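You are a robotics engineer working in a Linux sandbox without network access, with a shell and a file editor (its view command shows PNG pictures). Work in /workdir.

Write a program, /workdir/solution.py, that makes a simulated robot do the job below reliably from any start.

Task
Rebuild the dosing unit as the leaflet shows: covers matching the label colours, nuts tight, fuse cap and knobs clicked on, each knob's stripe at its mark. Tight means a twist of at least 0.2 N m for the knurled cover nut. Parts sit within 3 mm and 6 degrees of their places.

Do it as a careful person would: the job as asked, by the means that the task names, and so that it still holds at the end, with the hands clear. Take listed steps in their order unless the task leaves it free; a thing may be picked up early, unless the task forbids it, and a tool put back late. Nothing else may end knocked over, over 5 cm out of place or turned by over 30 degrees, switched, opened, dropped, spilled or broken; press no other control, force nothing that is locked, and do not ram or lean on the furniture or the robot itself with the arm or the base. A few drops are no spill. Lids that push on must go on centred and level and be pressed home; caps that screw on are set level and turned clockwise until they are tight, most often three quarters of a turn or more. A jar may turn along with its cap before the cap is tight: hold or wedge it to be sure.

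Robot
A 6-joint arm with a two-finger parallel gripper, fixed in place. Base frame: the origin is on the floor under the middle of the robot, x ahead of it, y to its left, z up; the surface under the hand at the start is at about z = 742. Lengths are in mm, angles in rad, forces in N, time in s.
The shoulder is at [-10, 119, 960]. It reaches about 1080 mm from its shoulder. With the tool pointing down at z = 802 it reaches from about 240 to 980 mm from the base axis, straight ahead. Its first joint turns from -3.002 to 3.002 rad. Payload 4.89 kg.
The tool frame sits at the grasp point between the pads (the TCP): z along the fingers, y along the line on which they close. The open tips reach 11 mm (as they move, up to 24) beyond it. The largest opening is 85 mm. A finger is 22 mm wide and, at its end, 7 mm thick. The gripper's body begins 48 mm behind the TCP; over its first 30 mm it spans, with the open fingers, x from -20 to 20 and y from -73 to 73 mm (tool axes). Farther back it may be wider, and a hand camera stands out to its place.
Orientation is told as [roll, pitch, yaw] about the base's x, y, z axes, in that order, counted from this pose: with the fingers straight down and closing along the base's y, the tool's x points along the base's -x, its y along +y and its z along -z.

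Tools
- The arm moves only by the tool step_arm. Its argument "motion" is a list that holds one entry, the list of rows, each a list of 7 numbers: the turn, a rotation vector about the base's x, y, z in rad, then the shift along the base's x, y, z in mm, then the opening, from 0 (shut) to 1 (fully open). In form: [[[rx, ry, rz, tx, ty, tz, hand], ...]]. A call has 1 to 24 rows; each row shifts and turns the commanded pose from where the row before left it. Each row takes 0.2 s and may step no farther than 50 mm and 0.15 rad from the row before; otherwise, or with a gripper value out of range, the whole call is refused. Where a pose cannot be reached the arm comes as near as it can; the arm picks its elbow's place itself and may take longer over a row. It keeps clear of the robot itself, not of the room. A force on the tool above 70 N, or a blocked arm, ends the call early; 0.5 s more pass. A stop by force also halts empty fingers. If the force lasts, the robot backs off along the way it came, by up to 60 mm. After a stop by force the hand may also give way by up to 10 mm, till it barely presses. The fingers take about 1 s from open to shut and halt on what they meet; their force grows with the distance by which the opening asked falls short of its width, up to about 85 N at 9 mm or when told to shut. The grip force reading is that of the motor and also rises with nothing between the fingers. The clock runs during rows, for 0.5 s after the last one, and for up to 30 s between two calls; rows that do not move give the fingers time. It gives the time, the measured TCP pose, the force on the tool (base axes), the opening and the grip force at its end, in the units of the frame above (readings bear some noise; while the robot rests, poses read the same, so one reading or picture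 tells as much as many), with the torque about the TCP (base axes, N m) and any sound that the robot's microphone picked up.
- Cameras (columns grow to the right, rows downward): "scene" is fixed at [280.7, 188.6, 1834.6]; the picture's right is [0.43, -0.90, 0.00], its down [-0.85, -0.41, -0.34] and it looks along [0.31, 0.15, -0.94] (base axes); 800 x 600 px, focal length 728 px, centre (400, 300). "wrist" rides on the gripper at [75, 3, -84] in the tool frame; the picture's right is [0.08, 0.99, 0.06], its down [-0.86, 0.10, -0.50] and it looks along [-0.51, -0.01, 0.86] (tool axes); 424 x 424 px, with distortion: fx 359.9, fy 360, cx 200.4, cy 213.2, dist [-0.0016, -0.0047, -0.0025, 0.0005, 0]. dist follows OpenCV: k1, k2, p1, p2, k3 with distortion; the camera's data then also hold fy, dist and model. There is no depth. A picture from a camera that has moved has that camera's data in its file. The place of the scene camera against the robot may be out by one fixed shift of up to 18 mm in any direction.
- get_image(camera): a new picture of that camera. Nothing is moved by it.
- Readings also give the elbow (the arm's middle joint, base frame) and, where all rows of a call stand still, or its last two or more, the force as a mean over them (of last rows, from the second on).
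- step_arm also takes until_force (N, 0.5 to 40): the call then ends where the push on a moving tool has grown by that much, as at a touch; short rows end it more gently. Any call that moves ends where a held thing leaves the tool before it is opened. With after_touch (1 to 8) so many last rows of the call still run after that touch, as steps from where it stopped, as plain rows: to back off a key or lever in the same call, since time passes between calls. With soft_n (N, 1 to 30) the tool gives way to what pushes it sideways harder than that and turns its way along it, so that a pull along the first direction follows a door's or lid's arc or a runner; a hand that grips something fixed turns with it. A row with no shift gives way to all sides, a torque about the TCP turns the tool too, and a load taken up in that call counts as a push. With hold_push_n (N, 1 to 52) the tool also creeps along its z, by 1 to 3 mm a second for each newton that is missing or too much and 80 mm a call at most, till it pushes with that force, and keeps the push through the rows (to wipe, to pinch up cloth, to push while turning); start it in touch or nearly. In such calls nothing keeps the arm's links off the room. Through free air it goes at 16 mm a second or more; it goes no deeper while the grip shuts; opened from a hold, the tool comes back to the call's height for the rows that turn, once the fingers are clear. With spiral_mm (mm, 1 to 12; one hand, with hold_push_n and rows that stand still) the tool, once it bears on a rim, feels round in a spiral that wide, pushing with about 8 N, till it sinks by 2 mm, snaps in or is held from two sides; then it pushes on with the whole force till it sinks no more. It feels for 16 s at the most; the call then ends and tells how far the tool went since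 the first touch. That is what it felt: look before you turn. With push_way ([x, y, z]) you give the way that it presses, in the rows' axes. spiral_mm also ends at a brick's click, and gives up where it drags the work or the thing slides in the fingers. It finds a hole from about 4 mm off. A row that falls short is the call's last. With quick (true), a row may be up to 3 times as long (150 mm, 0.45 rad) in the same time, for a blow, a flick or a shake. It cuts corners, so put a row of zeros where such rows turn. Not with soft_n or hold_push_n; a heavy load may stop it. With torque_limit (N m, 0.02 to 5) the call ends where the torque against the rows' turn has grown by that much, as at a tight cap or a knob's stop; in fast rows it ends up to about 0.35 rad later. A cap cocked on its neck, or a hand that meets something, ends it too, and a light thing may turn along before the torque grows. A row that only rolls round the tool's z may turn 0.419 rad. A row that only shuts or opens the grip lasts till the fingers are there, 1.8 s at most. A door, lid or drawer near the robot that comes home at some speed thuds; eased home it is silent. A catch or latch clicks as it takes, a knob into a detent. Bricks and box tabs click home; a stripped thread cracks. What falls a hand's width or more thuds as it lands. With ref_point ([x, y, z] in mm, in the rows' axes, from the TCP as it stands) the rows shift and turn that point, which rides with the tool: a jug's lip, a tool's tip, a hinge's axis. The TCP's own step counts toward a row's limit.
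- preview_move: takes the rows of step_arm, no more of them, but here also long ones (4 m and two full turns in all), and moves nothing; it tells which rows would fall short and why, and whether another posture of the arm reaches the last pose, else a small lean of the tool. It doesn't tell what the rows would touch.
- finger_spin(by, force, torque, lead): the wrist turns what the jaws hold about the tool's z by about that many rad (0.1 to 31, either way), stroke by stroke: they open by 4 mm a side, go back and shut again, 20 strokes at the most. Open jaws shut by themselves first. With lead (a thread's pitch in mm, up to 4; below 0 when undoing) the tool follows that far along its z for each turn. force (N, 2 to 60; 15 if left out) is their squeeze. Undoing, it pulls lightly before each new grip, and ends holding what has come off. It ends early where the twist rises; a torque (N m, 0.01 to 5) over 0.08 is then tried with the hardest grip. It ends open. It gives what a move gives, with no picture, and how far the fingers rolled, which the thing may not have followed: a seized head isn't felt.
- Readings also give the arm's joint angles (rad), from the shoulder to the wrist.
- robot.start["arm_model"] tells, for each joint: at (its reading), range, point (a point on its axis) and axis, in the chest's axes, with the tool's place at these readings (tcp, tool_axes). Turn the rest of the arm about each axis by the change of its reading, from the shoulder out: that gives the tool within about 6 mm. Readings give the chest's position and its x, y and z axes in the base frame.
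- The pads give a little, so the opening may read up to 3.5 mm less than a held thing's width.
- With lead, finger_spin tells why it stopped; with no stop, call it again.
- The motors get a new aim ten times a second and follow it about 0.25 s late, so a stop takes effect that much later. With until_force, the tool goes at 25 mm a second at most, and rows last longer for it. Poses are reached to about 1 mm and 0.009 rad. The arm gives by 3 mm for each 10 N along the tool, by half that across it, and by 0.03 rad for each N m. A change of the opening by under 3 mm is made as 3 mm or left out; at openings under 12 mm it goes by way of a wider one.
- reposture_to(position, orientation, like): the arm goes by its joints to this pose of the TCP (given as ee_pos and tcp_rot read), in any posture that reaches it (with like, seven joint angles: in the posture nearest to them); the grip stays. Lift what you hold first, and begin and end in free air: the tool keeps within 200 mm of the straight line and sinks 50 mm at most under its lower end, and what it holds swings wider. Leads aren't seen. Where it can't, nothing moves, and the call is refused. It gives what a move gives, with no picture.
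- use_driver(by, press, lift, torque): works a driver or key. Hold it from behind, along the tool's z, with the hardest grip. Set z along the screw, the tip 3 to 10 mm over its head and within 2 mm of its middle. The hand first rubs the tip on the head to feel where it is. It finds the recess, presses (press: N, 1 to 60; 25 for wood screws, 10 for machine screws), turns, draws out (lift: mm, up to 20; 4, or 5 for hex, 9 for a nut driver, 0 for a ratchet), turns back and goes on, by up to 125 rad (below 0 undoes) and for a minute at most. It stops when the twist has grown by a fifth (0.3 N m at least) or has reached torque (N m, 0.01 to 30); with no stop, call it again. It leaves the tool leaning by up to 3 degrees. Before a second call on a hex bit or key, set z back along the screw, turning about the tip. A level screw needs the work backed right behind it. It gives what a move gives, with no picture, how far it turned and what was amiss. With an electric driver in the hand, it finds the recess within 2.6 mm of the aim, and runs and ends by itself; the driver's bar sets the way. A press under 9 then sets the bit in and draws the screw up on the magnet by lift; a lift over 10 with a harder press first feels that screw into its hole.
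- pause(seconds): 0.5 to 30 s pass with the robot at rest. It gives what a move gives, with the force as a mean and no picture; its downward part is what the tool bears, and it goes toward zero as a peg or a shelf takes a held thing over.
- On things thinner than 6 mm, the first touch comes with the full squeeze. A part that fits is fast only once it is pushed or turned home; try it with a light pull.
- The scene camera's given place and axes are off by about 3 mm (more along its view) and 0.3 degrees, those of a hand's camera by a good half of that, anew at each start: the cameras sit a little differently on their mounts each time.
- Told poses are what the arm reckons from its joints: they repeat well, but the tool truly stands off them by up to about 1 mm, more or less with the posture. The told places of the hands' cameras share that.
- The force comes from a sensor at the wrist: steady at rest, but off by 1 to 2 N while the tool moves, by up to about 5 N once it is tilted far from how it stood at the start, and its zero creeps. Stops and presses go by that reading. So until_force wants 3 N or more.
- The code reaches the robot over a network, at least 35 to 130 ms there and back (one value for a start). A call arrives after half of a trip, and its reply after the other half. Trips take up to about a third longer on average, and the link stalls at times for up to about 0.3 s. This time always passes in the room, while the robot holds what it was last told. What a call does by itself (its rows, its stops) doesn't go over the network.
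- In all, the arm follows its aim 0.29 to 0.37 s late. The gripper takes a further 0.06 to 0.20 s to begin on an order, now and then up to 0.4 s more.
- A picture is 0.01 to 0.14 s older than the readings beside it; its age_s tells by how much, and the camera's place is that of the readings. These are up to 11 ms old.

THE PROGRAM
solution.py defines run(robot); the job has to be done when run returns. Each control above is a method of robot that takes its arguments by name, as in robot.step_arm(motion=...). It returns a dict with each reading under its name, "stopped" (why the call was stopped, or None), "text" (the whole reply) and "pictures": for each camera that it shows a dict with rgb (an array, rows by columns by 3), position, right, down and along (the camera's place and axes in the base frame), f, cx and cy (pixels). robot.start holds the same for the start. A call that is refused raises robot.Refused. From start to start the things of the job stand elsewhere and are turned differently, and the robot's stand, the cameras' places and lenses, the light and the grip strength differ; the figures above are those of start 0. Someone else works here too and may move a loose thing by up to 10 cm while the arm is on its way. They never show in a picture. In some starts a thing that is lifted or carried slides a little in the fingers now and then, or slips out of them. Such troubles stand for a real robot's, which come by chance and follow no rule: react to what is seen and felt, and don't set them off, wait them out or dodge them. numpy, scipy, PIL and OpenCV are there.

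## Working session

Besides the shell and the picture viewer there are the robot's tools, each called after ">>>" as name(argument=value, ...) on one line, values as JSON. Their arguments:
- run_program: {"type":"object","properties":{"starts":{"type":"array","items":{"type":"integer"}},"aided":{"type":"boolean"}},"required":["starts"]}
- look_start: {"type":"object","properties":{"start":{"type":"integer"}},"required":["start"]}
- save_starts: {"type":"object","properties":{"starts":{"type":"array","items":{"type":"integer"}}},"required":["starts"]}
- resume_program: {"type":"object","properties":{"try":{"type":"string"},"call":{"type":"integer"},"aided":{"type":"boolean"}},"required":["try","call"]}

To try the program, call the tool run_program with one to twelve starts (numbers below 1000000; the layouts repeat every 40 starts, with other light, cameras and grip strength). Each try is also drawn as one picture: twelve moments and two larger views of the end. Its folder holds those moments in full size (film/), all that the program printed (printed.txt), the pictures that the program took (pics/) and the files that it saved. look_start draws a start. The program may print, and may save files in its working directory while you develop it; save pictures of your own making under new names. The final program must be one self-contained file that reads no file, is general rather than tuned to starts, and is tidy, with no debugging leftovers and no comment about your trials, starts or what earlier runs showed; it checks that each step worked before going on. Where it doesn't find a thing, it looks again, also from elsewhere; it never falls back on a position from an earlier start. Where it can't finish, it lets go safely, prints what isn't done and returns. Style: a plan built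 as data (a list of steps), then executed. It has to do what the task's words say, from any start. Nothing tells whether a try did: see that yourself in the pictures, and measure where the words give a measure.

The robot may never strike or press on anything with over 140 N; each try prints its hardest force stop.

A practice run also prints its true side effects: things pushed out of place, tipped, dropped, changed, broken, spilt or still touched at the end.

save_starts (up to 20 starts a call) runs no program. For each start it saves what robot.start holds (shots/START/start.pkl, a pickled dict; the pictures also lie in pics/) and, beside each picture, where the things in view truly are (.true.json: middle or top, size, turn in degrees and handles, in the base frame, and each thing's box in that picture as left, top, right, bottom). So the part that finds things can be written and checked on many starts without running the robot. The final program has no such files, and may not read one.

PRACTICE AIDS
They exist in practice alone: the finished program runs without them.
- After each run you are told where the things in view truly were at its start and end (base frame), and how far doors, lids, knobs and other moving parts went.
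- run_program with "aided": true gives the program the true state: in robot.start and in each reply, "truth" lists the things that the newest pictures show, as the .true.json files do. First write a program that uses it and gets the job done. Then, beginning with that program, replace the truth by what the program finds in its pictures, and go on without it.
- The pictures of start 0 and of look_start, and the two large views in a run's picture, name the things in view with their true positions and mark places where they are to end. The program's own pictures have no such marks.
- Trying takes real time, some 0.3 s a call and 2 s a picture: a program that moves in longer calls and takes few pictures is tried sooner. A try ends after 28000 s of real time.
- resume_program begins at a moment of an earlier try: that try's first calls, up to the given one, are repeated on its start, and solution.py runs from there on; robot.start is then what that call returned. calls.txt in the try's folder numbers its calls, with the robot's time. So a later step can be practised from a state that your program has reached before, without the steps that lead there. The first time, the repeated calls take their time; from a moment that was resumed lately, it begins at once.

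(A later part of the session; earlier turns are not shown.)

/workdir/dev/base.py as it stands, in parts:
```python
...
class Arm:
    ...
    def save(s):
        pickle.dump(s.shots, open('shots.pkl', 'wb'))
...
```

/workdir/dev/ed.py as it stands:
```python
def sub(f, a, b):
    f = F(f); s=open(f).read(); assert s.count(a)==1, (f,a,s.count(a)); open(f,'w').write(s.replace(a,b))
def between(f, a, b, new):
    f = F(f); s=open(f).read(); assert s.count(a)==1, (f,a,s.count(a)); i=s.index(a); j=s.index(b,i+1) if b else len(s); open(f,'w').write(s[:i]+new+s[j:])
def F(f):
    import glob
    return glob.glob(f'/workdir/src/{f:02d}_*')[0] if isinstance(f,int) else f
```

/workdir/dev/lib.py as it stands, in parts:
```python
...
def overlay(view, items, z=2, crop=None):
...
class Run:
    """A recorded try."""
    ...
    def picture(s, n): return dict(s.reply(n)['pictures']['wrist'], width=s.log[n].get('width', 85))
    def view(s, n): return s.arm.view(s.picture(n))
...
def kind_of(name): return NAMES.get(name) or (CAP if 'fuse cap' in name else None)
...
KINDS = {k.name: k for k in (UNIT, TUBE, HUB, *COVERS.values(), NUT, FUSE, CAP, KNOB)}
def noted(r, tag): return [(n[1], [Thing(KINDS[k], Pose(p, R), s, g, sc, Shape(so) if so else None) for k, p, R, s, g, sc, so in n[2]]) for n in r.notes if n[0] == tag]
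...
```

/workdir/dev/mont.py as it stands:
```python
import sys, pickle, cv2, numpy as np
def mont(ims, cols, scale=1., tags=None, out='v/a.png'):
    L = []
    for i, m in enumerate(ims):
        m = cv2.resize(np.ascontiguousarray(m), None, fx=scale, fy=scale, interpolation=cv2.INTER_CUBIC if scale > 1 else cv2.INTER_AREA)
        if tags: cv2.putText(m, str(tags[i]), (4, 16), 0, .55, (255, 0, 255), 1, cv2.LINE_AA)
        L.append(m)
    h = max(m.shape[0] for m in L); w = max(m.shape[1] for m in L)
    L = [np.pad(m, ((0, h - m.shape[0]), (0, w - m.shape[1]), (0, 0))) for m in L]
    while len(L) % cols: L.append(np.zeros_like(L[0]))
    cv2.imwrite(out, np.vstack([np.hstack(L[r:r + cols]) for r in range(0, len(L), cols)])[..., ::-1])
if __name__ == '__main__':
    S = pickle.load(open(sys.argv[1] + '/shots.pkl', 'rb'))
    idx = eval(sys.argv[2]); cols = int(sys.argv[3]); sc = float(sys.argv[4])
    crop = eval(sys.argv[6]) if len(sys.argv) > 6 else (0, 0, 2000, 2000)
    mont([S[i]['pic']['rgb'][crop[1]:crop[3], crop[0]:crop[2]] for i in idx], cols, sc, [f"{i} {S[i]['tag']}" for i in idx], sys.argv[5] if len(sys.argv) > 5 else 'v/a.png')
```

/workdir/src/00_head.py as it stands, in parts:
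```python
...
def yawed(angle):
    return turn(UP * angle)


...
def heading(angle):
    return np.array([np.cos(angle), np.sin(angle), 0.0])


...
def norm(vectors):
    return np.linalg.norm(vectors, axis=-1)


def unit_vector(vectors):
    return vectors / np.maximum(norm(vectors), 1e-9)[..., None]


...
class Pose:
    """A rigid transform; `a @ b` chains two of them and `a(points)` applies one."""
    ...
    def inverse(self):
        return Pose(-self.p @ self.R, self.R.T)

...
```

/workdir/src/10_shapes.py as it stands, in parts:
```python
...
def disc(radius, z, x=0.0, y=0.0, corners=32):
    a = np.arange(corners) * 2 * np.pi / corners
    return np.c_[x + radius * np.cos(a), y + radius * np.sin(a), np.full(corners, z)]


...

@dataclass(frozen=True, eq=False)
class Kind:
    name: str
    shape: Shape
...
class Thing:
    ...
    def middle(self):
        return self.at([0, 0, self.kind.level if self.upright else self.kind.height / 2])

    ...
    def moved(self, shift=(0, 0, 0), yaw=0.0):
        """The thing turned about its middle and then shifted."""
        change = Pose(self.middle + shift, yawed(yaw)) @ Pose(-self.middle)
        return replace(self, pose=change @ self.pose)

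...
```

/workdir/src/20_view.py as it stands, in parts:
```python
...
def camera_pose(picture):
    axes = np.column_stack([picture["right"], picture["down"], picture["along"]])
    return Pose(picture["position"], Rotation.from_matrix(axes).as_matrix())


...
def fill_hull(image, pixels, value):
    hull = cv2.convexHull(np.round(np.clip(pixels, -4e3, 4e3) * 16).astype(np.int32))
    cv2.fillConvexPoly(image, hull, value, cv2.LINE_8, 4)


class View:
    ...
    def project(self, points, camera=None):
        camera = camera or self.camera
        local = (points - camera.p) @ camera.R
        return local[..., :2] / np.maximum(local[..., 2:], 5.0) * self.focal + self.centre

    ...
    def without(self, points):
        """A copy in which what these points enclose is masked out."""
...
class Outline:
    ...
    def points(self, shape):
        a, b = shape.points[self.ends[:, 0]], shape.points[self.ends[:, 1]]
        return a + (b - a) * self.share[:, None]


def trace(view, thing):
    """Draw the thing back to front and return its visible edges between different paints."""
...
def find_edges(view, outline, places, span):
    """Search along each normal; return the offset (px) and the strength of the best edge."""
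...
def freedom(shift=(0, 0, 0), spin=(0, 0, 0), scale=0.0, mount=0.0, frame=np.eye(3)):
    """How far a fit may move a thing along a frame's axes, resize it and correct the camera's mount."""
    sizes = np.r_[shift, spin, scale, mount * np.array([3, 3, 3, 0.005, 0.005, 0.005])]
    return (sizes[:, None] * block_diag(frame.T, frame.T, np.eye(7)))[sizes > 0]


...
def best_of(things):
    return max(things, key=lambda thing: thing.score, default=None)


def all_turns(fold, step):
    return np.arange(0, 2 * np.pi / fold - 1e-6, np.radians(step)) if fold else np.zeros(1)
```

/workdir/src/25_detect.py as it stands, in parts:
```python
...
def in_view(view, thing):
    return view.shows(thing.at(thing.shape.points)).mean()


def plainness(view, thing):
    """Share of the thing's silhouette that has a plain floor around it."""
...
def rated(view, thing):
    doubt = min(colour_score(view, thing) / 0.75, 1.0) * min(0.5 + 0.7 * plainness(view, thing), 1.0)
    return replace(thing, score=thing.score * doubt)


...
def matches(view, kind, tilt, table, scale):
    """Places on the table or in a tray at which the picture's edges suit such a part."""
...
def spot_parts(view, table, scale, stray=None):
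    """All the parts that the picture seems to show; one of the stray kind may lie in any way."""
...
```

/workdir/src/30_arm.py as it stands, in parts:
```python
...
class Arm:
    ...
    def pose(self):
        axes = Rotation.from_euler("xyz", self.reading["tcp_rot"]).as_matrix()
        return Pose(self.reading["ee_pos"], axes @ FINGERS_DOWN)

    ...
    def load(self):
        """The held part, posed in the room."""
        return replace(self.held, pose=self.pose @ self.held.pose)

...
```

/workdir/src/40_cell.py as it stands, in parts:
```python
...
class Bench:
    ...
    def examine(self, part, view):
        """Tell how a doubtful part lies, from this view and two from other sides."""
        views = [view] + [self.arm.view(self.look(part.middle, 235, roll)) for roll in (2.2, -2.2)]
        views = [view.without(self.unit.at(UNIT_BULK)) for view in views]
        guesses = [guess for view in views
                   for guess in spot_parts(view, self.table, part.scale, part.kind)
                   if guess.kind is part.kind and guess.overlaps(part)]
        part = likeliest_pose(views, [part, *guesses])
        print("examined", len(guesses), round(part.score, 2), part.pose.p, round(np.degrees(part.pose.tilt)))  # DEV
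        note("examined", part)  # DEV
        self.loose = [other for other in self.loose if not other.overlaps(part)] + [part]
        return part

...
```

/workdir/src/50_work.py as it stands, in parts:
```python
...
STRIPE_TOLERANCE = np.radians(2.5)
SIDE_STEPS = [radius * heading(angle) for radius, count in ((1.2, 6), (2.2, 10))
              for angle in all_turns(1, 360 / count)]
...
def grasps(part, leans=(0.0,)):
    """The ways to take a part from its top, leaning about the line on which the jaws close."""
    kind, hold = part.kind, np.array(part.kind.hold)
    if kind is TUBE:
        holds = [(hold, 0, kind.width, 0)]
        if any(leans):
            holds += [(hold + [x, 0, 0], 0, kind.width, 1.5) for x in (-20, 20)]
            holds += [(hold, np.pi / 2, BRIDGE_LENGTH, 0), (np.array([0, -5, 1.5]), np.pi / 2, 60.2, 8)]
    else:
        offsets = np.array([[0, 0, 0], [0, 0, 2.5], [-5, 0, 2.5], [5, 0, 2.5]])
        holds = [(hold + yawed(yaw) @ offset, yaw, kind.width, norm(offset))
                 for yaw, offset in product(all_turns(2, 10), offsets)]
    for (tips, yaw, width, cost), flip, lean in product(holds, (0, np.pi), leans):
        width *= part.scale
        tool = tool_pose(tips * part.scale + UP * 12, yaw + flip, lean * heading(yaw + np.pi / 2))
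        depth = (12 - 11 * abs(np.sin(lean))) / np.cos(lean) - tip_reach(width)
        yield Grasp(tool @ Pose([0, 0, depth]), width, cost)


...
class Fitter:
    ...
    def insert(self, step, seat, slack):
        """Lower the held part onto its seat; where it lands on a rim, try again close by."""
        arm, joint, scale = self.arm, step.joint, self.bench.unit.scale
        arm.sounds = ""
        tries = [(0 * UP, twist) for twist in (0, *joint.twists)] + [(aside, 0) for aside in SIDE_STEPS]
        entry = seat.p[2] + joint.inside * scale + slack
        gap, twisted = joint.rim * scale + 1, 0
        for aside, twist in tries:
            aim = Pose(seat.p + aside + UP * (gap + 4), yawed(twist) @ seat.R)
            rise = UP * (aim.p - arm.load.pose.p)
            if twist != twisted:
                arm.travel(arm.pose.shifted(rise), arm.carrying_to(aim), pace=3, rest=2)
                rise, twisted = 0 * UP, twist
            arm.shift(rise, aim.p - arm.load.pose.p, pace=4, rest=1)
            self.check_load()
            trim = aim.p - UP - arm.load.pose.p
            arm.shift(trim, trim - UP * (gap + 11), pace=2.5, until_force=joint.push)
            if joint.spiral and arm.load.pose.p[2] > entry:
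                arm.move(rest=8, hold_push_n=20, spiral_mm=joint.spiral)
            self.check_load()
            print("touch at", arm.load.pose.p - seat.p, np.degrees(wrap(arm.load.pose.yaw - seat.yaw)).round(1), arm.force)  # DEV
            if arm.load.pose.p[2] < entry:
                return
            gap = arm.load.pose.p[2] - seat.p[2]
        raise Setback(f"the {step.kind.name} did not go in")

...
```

View /workdir/v/a.png

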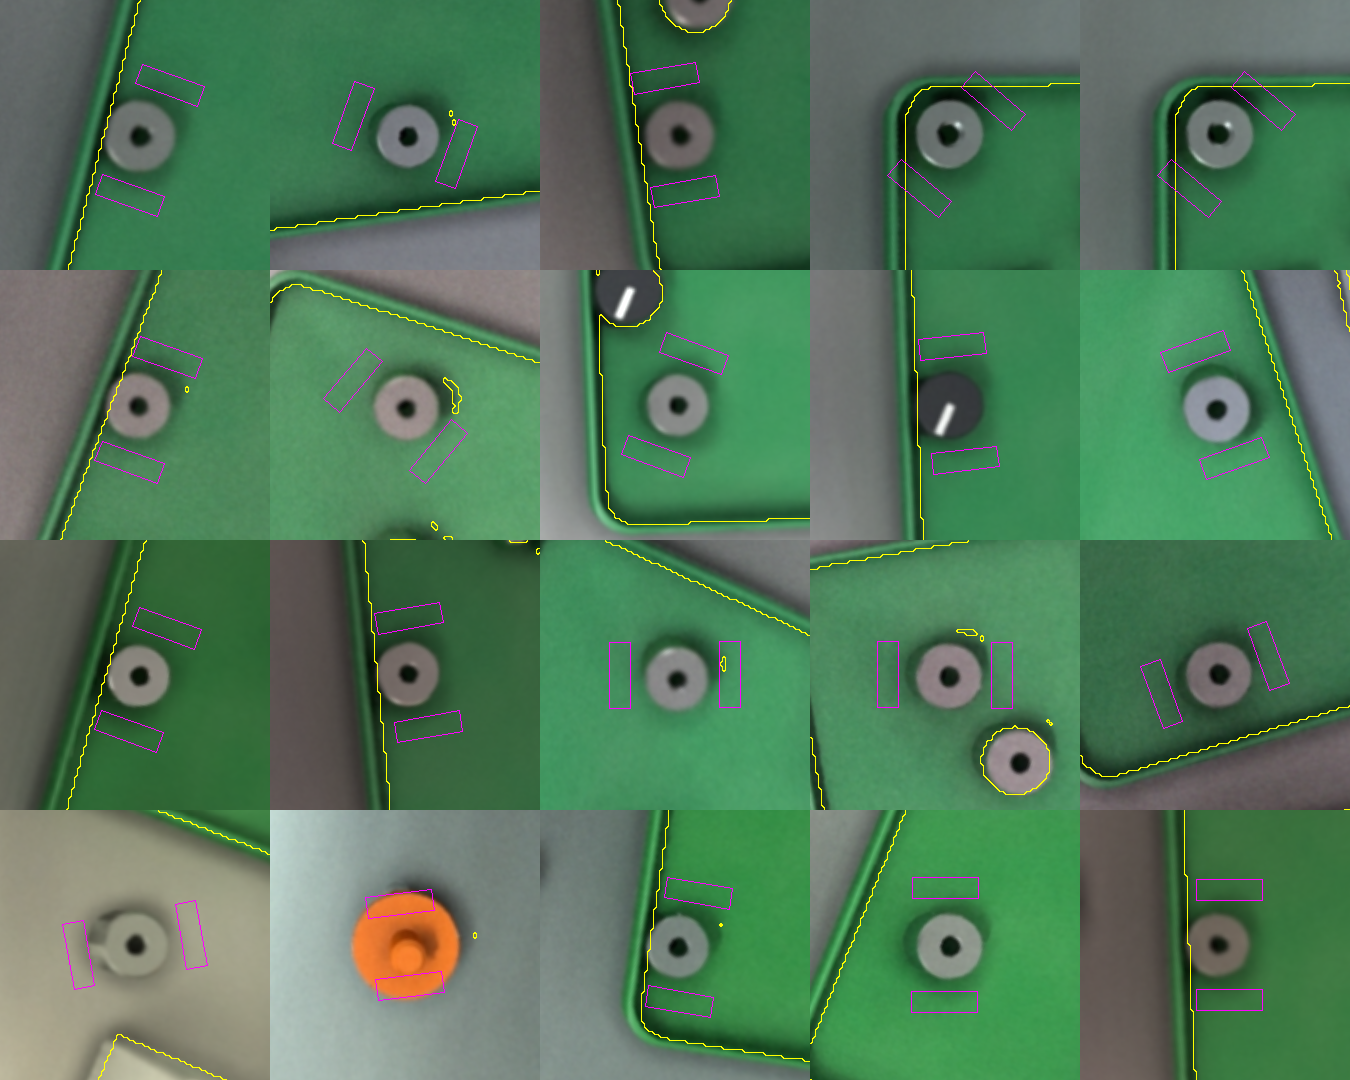

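```bash
cd /workdir/dev; python3 - <<'E'
from ed import *
sub(50,'''        offsets = np.array([[0, 0, 0], [0, 0, 2.5], [-5, 0, 2.5], [5, 0, 2.5]])
        holds = [(hold + yawed(yaw) @ offset, yaw, kind.width, norm(offset))
                 for yaw, offset in product(all_turns(2, 10), offsets)]''','''        holds = [(hold + aside * heading(yaw) + up * UP, yaw, kind.width, abs(aside) / 3 + up)
                 for yaw, aside, up in product(all_turns(2, 10), (0, -5.5, 5.5), (0, 2.5))]''')
sub(50,'''        tries = [(0 * UP, twist) for twist in (0, *joint.twists)] + [(aside, 0) for aside in SIDE_STEPS]
''','''        tries = [*product(NEAR_STEPS, [0]), *product([0 * UP], joint.twists), *product(FAR_STEPS, [0])]
''')
between(50,'SIDE_STEPS =','\n\n@dataclass','''NEAR_STEPS = [0 * UP, *disc(1.2, 0, corners=6)]
FAR_STEPS = disc(2.2, 0, corners=10)
''')
E
cd ..; cat > dev/t_false.py <<'E'
from lib import *
ims=[]
for d in sys.argv[1:]:
    r=Run('runs/'+d); seen=[]
    for n,(p,) in noted(r,'examined'):
        if p.upright and p.score>0.6: continue
        if sum(norm(p.middle-q)<25 for q in seen)>=1 or len(seen)>=16: continue
        seen.append(p.middle)
        k=[m for m in r.pics if m<=n][-3]
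        im=np.ascontiguousarray(overlay(r.view(k),[p],1.5,45))[:134,:134].copy()
        cv2.putText(im,f'{n} {p.kind.name[:3]} {p.score:.2f}',(2,12),0,.42,(255,255,0)); ims.append(im)
ims+=[0*ims[0]]*(-len(ims)%9)
cv2.imwrite('v/a.png',np.vstack([np.hstack(ims[i:i+9]) for i in range(0,len(ims),9)])[...,::-1])
E
python3 dev/t_false.py 022_start1027 022_start1030 022_start1035; grep -n "^SETBACK\|^set down" runs/022_start1027/printed.txt | cut -c1-70 | tr '\n' ';'; python3 - <<'E'
import re
t=open('/workdir/runs/022_start1027/printed.txt').read()
print([m[0] for m in re.findall(r'examined \d+ (\S+) \[ *(\S+) +(\S+)',t) if abs(float(m[1])-403)<20 and abs(float(m[2])+100)<20])
print([(m[0],m[3][:5]) for m in re.findall(r'locate nut (\S+) \[ *(\S+) +(\S+)[^]]*\] (\S+)',t) if abs(float(m[1])-403)<20 and abs(float(m[2])+100)<20][:12])
E
```

```text
103:set down at [0.13 0.67 0.1 ];217:set down at [ 0.72  0.17 -0.  ];267:set down at [ 0.16  0.76 -0.2 ];405:SETBACK the nut slipped out of the fingers;590:SETBACK the nut is no longer where it was;868:set down at [ 0.92  0.51 -0.23];993:SETBACK the fingers met something beside the nut;2655:SETBACK the nut is out of reach;2689:SETBACK the nut is out of reach;4521:SETBACK the nut is no longer where it was;5648:SETBACK the nut is no longer where it was;6749:SETBACK the nut is out of reach;7838:SETBACK the nut is out of reach;['0.52', '0.72']
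[('0.67', '(0.6,'), ('0.63', 'None'), ('0.86', '(0.81')]
```

View /workdir/v/a.png

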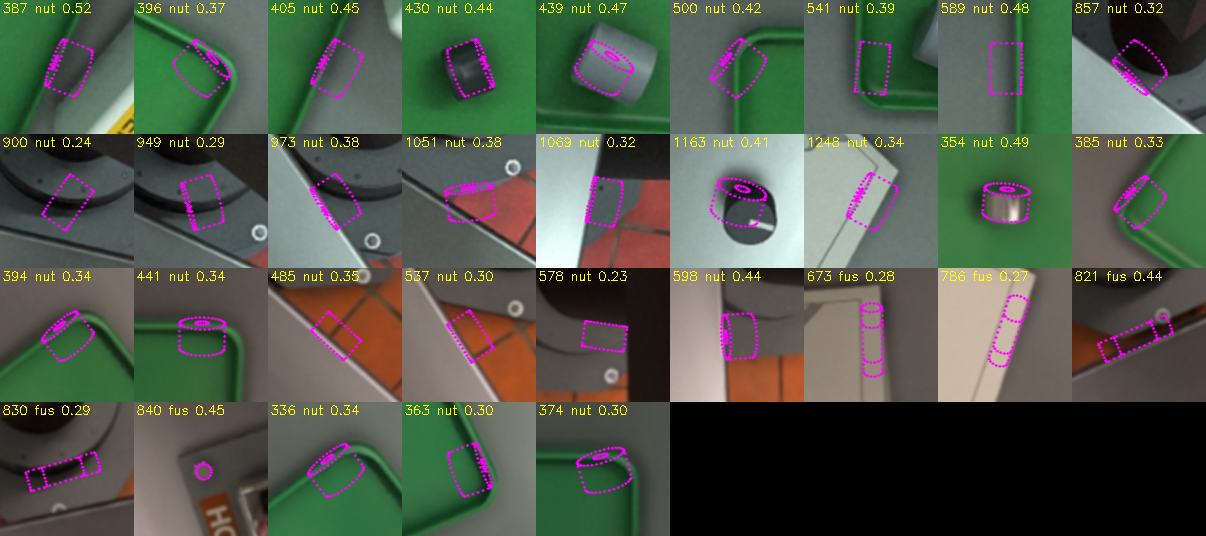

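```bash
cd /workdir; nproc; cat > dev/t_set.py <<'E'
from lib import *
from multiprocessing import Pool
cv2.setNumThreads(1)
def work(a):
    d,kn=a; kind=KINDS[kn]; r=Run('runs/'+d); out=[]; rng=np.random.default_rng(0)
    pics=[n for n in r.pics if r.log[n]['who'][-1]=='look' and n>30]
    def lying(n): return [t for t in r.log[n]['reply'].get('truth',[]) if kind_of(t['name']) is kind and 70<t['tilt']<110]
    def sees(n):
        cam=camera_pose(r.log[n]['reply']['pictures']['wrist'])
        return any(abs(q[0]/q[2])<.5 and -.55<q[1]/q[2]<.25 for q in [cam.inverse()(t['centre']) for t in lying(n)])
    pos=[n for n in pics if sees(n)]
    sel=list(rng.permutation(pos)[:24])+list(rng.permutation(pics[len(pics)//3:])[:14])
    for n in sel:
        v=r.view(n).without(r.unit.at(UNIT_BULK))
        for m in matches(v,kind,90,r.table,r.scale):
            p=fit([v],m)[0]
            if p.score<.65: p=best_of([p,fit([v],m,ON_FLOOR,WIDE)[0]])
            dist=min([norm(p.middle-t['centre']) for t in r.log[n]['reply'].get('truth',[]) if kind_of(t['name']) is kind],default=99)
            ly=min([norm(p.middle-t['centre']) for t in lying(n)],default=99)
            lab=1 if ly<4 else 0 if dist>25 else -1
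            if lab>=0 and rated(v,p).score>(0.2 if lab else 0.36): out.append((d,int(n),kn,p.pose.p,p.pose.R,p.ground,p.score,lab))
    return out
jobs=[(d,'nut') for d in '018_start1016 020_start1018 020_start1019 020_start1020 020_start1021 022_start1027 022_start1029 022_start1030'.split()]
jobs+=[(d,'fuse') for d in '018_start1037 018_start1009 020_start1018 020_start1019 022_start1030'.split()]+[(d,k) for d in ('020_start1019','022_start1027') for k in ('knob','fuse cap')]
with Pool() as P: R=sum(P.map(work,jobs,1),[])
pickle.dump(R,open('v/lying.pkl','wb')); print(len(R),sum(x[-1] for x in R))
E
time OMP_NUM_THREADS=1 python3 dev/t_set.py; awk '/^===== fuse \[/{c++} c==1' runs/022_start1030/printed.txt | grep  "^locate" | cut -c1-100 | head -30
```

```text
2
4279 295
locate fuse 0.7 [ 438.57 -222.5   740.4 ] None
locate fuse 0.56 [ 718.55 -345.82  745.24] (0.66, array([ 725.1 , -348.49,  745.24]), 90)
locate fuse 0.46 [ 476.48 -337.41  745.24] None
locate fuse 0.57 [ 186.42 -294.48  745.24] None
locate fuse 0.52 [894.4  -86.95 745.24] None
locate fuse 0.28 [ 757.01 -361.64  745.24] (0.5, array([ 738.71, -354.28,  745.24]), 90)
locate fuse 0.69 [912.66 -86.97 745.24] None
locate fuse 0.73 [909.95 261.37 745.24] None
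locate fuse 0.42 [703.67 342.93 745.24] None
locate fuse 0.29 [ 738.91 -354.42  745.24] (0.63, array([ 731.08, -352.73,  745.24]), 90)
locate fuse 0.31 [ 763.98 -366.5   745.24] (0.66, array([ 726.04, -351.02,  745.24]), 90)
locate fuse 0.82 [ 438.39 -223.08  740.4 ] None
locate fuse 0.59 [158.62 -25.22 745.24] None
locate fuse 0.62 [ 449.9  -390.74  740.4 ] None
locate fuse 0.45 [198.42 -84.39 745.24] None
locate fuse 0.54 [158.65  91.13 745.24] None
locate fuse 0.44 [159.02  -5.52 745.24] None
locate fuse 0.67 [930.52 320.75 745.24] (0.61, array([929.05, 322.9 , 745.24]), 90)
locate fuse 0.54 [ 437.98 -388.71  740.4 ] None
locate fuse 0.5 [209.85 -88.47 745.24] (0.5, array([ 205.62, -123.9 ,  745.24]), 90)
locate fuse 0.49 [216.07 -59.01 745.24] None
locate fuse 0.47 [200.31 -43.11 745.24] (0.48, array([198.69, -38.12, 745.24]), 90)
locate fuse 0.49 [ 533.07 -402.44  740.4 ] None
locate fuse 0.72 [ 455.65 -394.09  740.4 ] (0.55, array([ 455.41, -391.68,  740.4 ]), 0)
locate fuse 0.67 [899.   165.31 745.24] None
locate fuse 0.84 [ 438.11 -221.71  740.4 ] (0.79, array([ 438.5 , -222.41,  740.4 ]), 0)
locate fuse cap 0.66 [ 710.76 -257.72  744.4 ] (0.7, array([ 709.82, -258.05,  744.4 ]), 0)
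locate knob 0.96 [ 591.57 -180.4   744.4 ] (0.93, array([ 590.89, -179.39,  744.4 ]), 0)
locate knob 0.82 [ 650.26 -188.88  744.4 ] (0.95, array([ 650.27, -189.2 ,  744.4 ]), 0)
locate knob 0.91 [ 656.45 -238.32  744.4 ] (0.94, array([ 656.1 , -238.47,  744.4 ]), 0)
real	2m41.464s
user	5m0.809s
sys	0m1.340s
```

```bash
cd /workdir; cat > dev/t_feat.py <<'E'
from lib import *
R=pickle.load(open('v/lying.pkl','rb')); runs={}; last=None; F=[]
for d,n,kn,p,Rm,g,sc,lab in R:
    r=runs.get(d) or runs.setdefault(d,Run('runs/'+d))
    if last!=(d,n): v=r.view(n).without(r.unit.at(UNIT_BULK)); last=(d,n)
    t=Thing(KINDS[kn],Pose(p,Rm),r.scale,g,sc)
    o=trace(v,replace(t,ground='unknown')); pl=v.project(t.at(o.points(t.shape)))
    off,st=find_edges(v,o,pl,2); hit=np.clip(st/4-.5,0,1)*np.exp(-.5*(off/.8)**2)
    ax=unit_vector(np.diff(v.project(t.at([[0,0,0],[0,0,10]])),axis=0)[0]); side=abs(o.normals@ax)<.5
    m=np.zeros(v.free.shape,np.uint8); fill_hull(m,v.project(t.corners),1)
    dist=cv2.distanceTransform(1-m,cv2.DIST_L2,3); ring=(dist>5)&(dist<8); ins=cv2.erode(m,np.ones((3,3)))>0
    A,B=v.rgb[ins][::3],v.rgb[ring][::2]
    dd=norm(A[:,None]-B[None]).min(1)
    sh=max(fit([v],t.moved(k*t.kind.radius*np.cross(UP,t.pose.R[:,2]) if kn!='fuse' else 2*k*5*t.pose.R[:,2]),freedom(),(2,))[0].score for k in (-1.5,1.5))
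    F.append((['nut','fuse','knob','fuse cap'].index(kn),lab,sc,rated(v,t).score,plainness(v,t),hit[side].mean() if side.any() else 0,np.mean(dd),np.mean(dd>10),np.mean(v.slope[ring]>9),sh,np.mean(v.slope[ins]),in_view(v,t),np.mean(np.minimum(dd,20))))
F=np.array(F); np.save('v/feat.npy',F)
names='score rated plain side novel novel10 ringedges shifted inslope inview novel20'.split()
for k in range(4):
    P,N=F[(F[:,0]==k)&(F[:,1]==1)],F[(F[:,0]==k)&(F[:,1]==0)&(F[:,3]>.42)]
    print('kind',k,len(P),len(N))
    if len(P) and len(N):
      for i,nm in enumerate(names,2):
        if k<2 or nm in('rated','novel20'): print('  ',nm.ljust(10),np.percentile(P[:,i],[3,10,50,90]),np.percentile(N[:,i],[10,50,90,97,100]))
E
python3 dev/t_feat.py; python3 - <<'E'
import sys; sys.path.insert(0,'dev')
from lib import *
r=Run('runs/022_start1030'); n=[k for k in r.pics if k>656][0]; v=r.view(n)
print([(p.kind.name,round(p.score,2),p.middle.round(),round(p.pose.tilt,1)) for p in spot_parts(v,r.table,r.scale) if norm(p.middle[:2]-[438,-222])<50])
cv2.imwrite('v/a.png',r.picture(n)['rgb'][100:300,100:330,::-1].repeat(2,0).repeat(2,1))
E
```

```text
kind 0 135 2188
   score      [0.38 0.42 0.6  0.83] [0.44 0.52 0.64 0.71 0.83]
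   rated      [0.38 0.42 0.6  0.83] [0.43 0.5  0.62 0.68 0.8 ]
   plain      [0.79 0.85 1.   1.  ] [0.57 0.81 0.96 1.   1.  ]
   side       [0.25 0.3  0.52 0.8 ] [0.13 0.36 0.58 0.68 0.99]
   novel      [12.43 14.48 48.11 74.29] [  1.23   2.73  19.52  44.01 122.92]
   novel10    [0.21 0.33 0.74 0.87] [0.   0.03 0.51 0.99 1.  ]
   ringedges  [0.   0.   0.03 0.11] [0.07 0.2  0.35 0.49 0.71]
   shifted    [0.07 0.08 0.15 0.26] [0.18 0.34 0.51 0.59 0.79]
   inslope    [10.97 12.84 17.09 22.74] [ 4.69  8.59 16.75 22.66 44.5 ]
   inview     [1. 1. 1. 1.] [0.89 1.   1.   1.   1.  ]
   novel20    [ 6.09  7.97 15.19 17.45] [ 1.22  2.7  10.9  19.7  20.  ]
kind 1 49 217
   score      [0.69 0.8  0.85 0.9 ] [0.45 0.58 0.71 0.74 0.78]
   rated      [0.69 0.8  0.85 0.89] [0.44 0.53 0.68 0.74 0.78]
   plain      [0.69 0.78 1.   1.  ] [0.53 0.81 0.95 0.98 1.  ]
   side       [0.55 0.57 0.65 0.74] [0.49 0.69 0.91 0.97 0.98]
   novel      [ 52.8   82.75 137.55 153.72] [ 0.9   2.21  5.53 11.15 25.59]
   novel10    [0.75 0.87 0.94 0.98] [0.   0.   0.13 0.31 0.8 ]
   ringedges  [0.   0.   0.   0.18] [0.1  0.21 0.42 0.48 0.7 ]
   shifted    [0.27 0.29 0.35 0.41] [0.35 0.54 0.67 0.71 0.77]
   inslope    [21.43 22.27 24.7  31.25] [ 5.85 11.9  18.39 22.75 31.16]
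   inview     [1. 1. 1. 1.] [0.94 1.   1.   1.   1.  ]
   novel20    [15.58 17.65 18.92 19.58] [ 0.9   2.2   5.4   7.66 16.44]
kind 2 111 240
   rated      [0.23 0.28 0.42 0.65] [0.43 0.49 0.61 0.76 0.93]
   novel20    [ 9.85 13.86 19.4  19.95] [ 1.09  2.38 19.74 19.99 20.  ]
kind 3 0 153
[('fuse', 0.52, array([ 432., -219.,  776.]), 0.0)]
```

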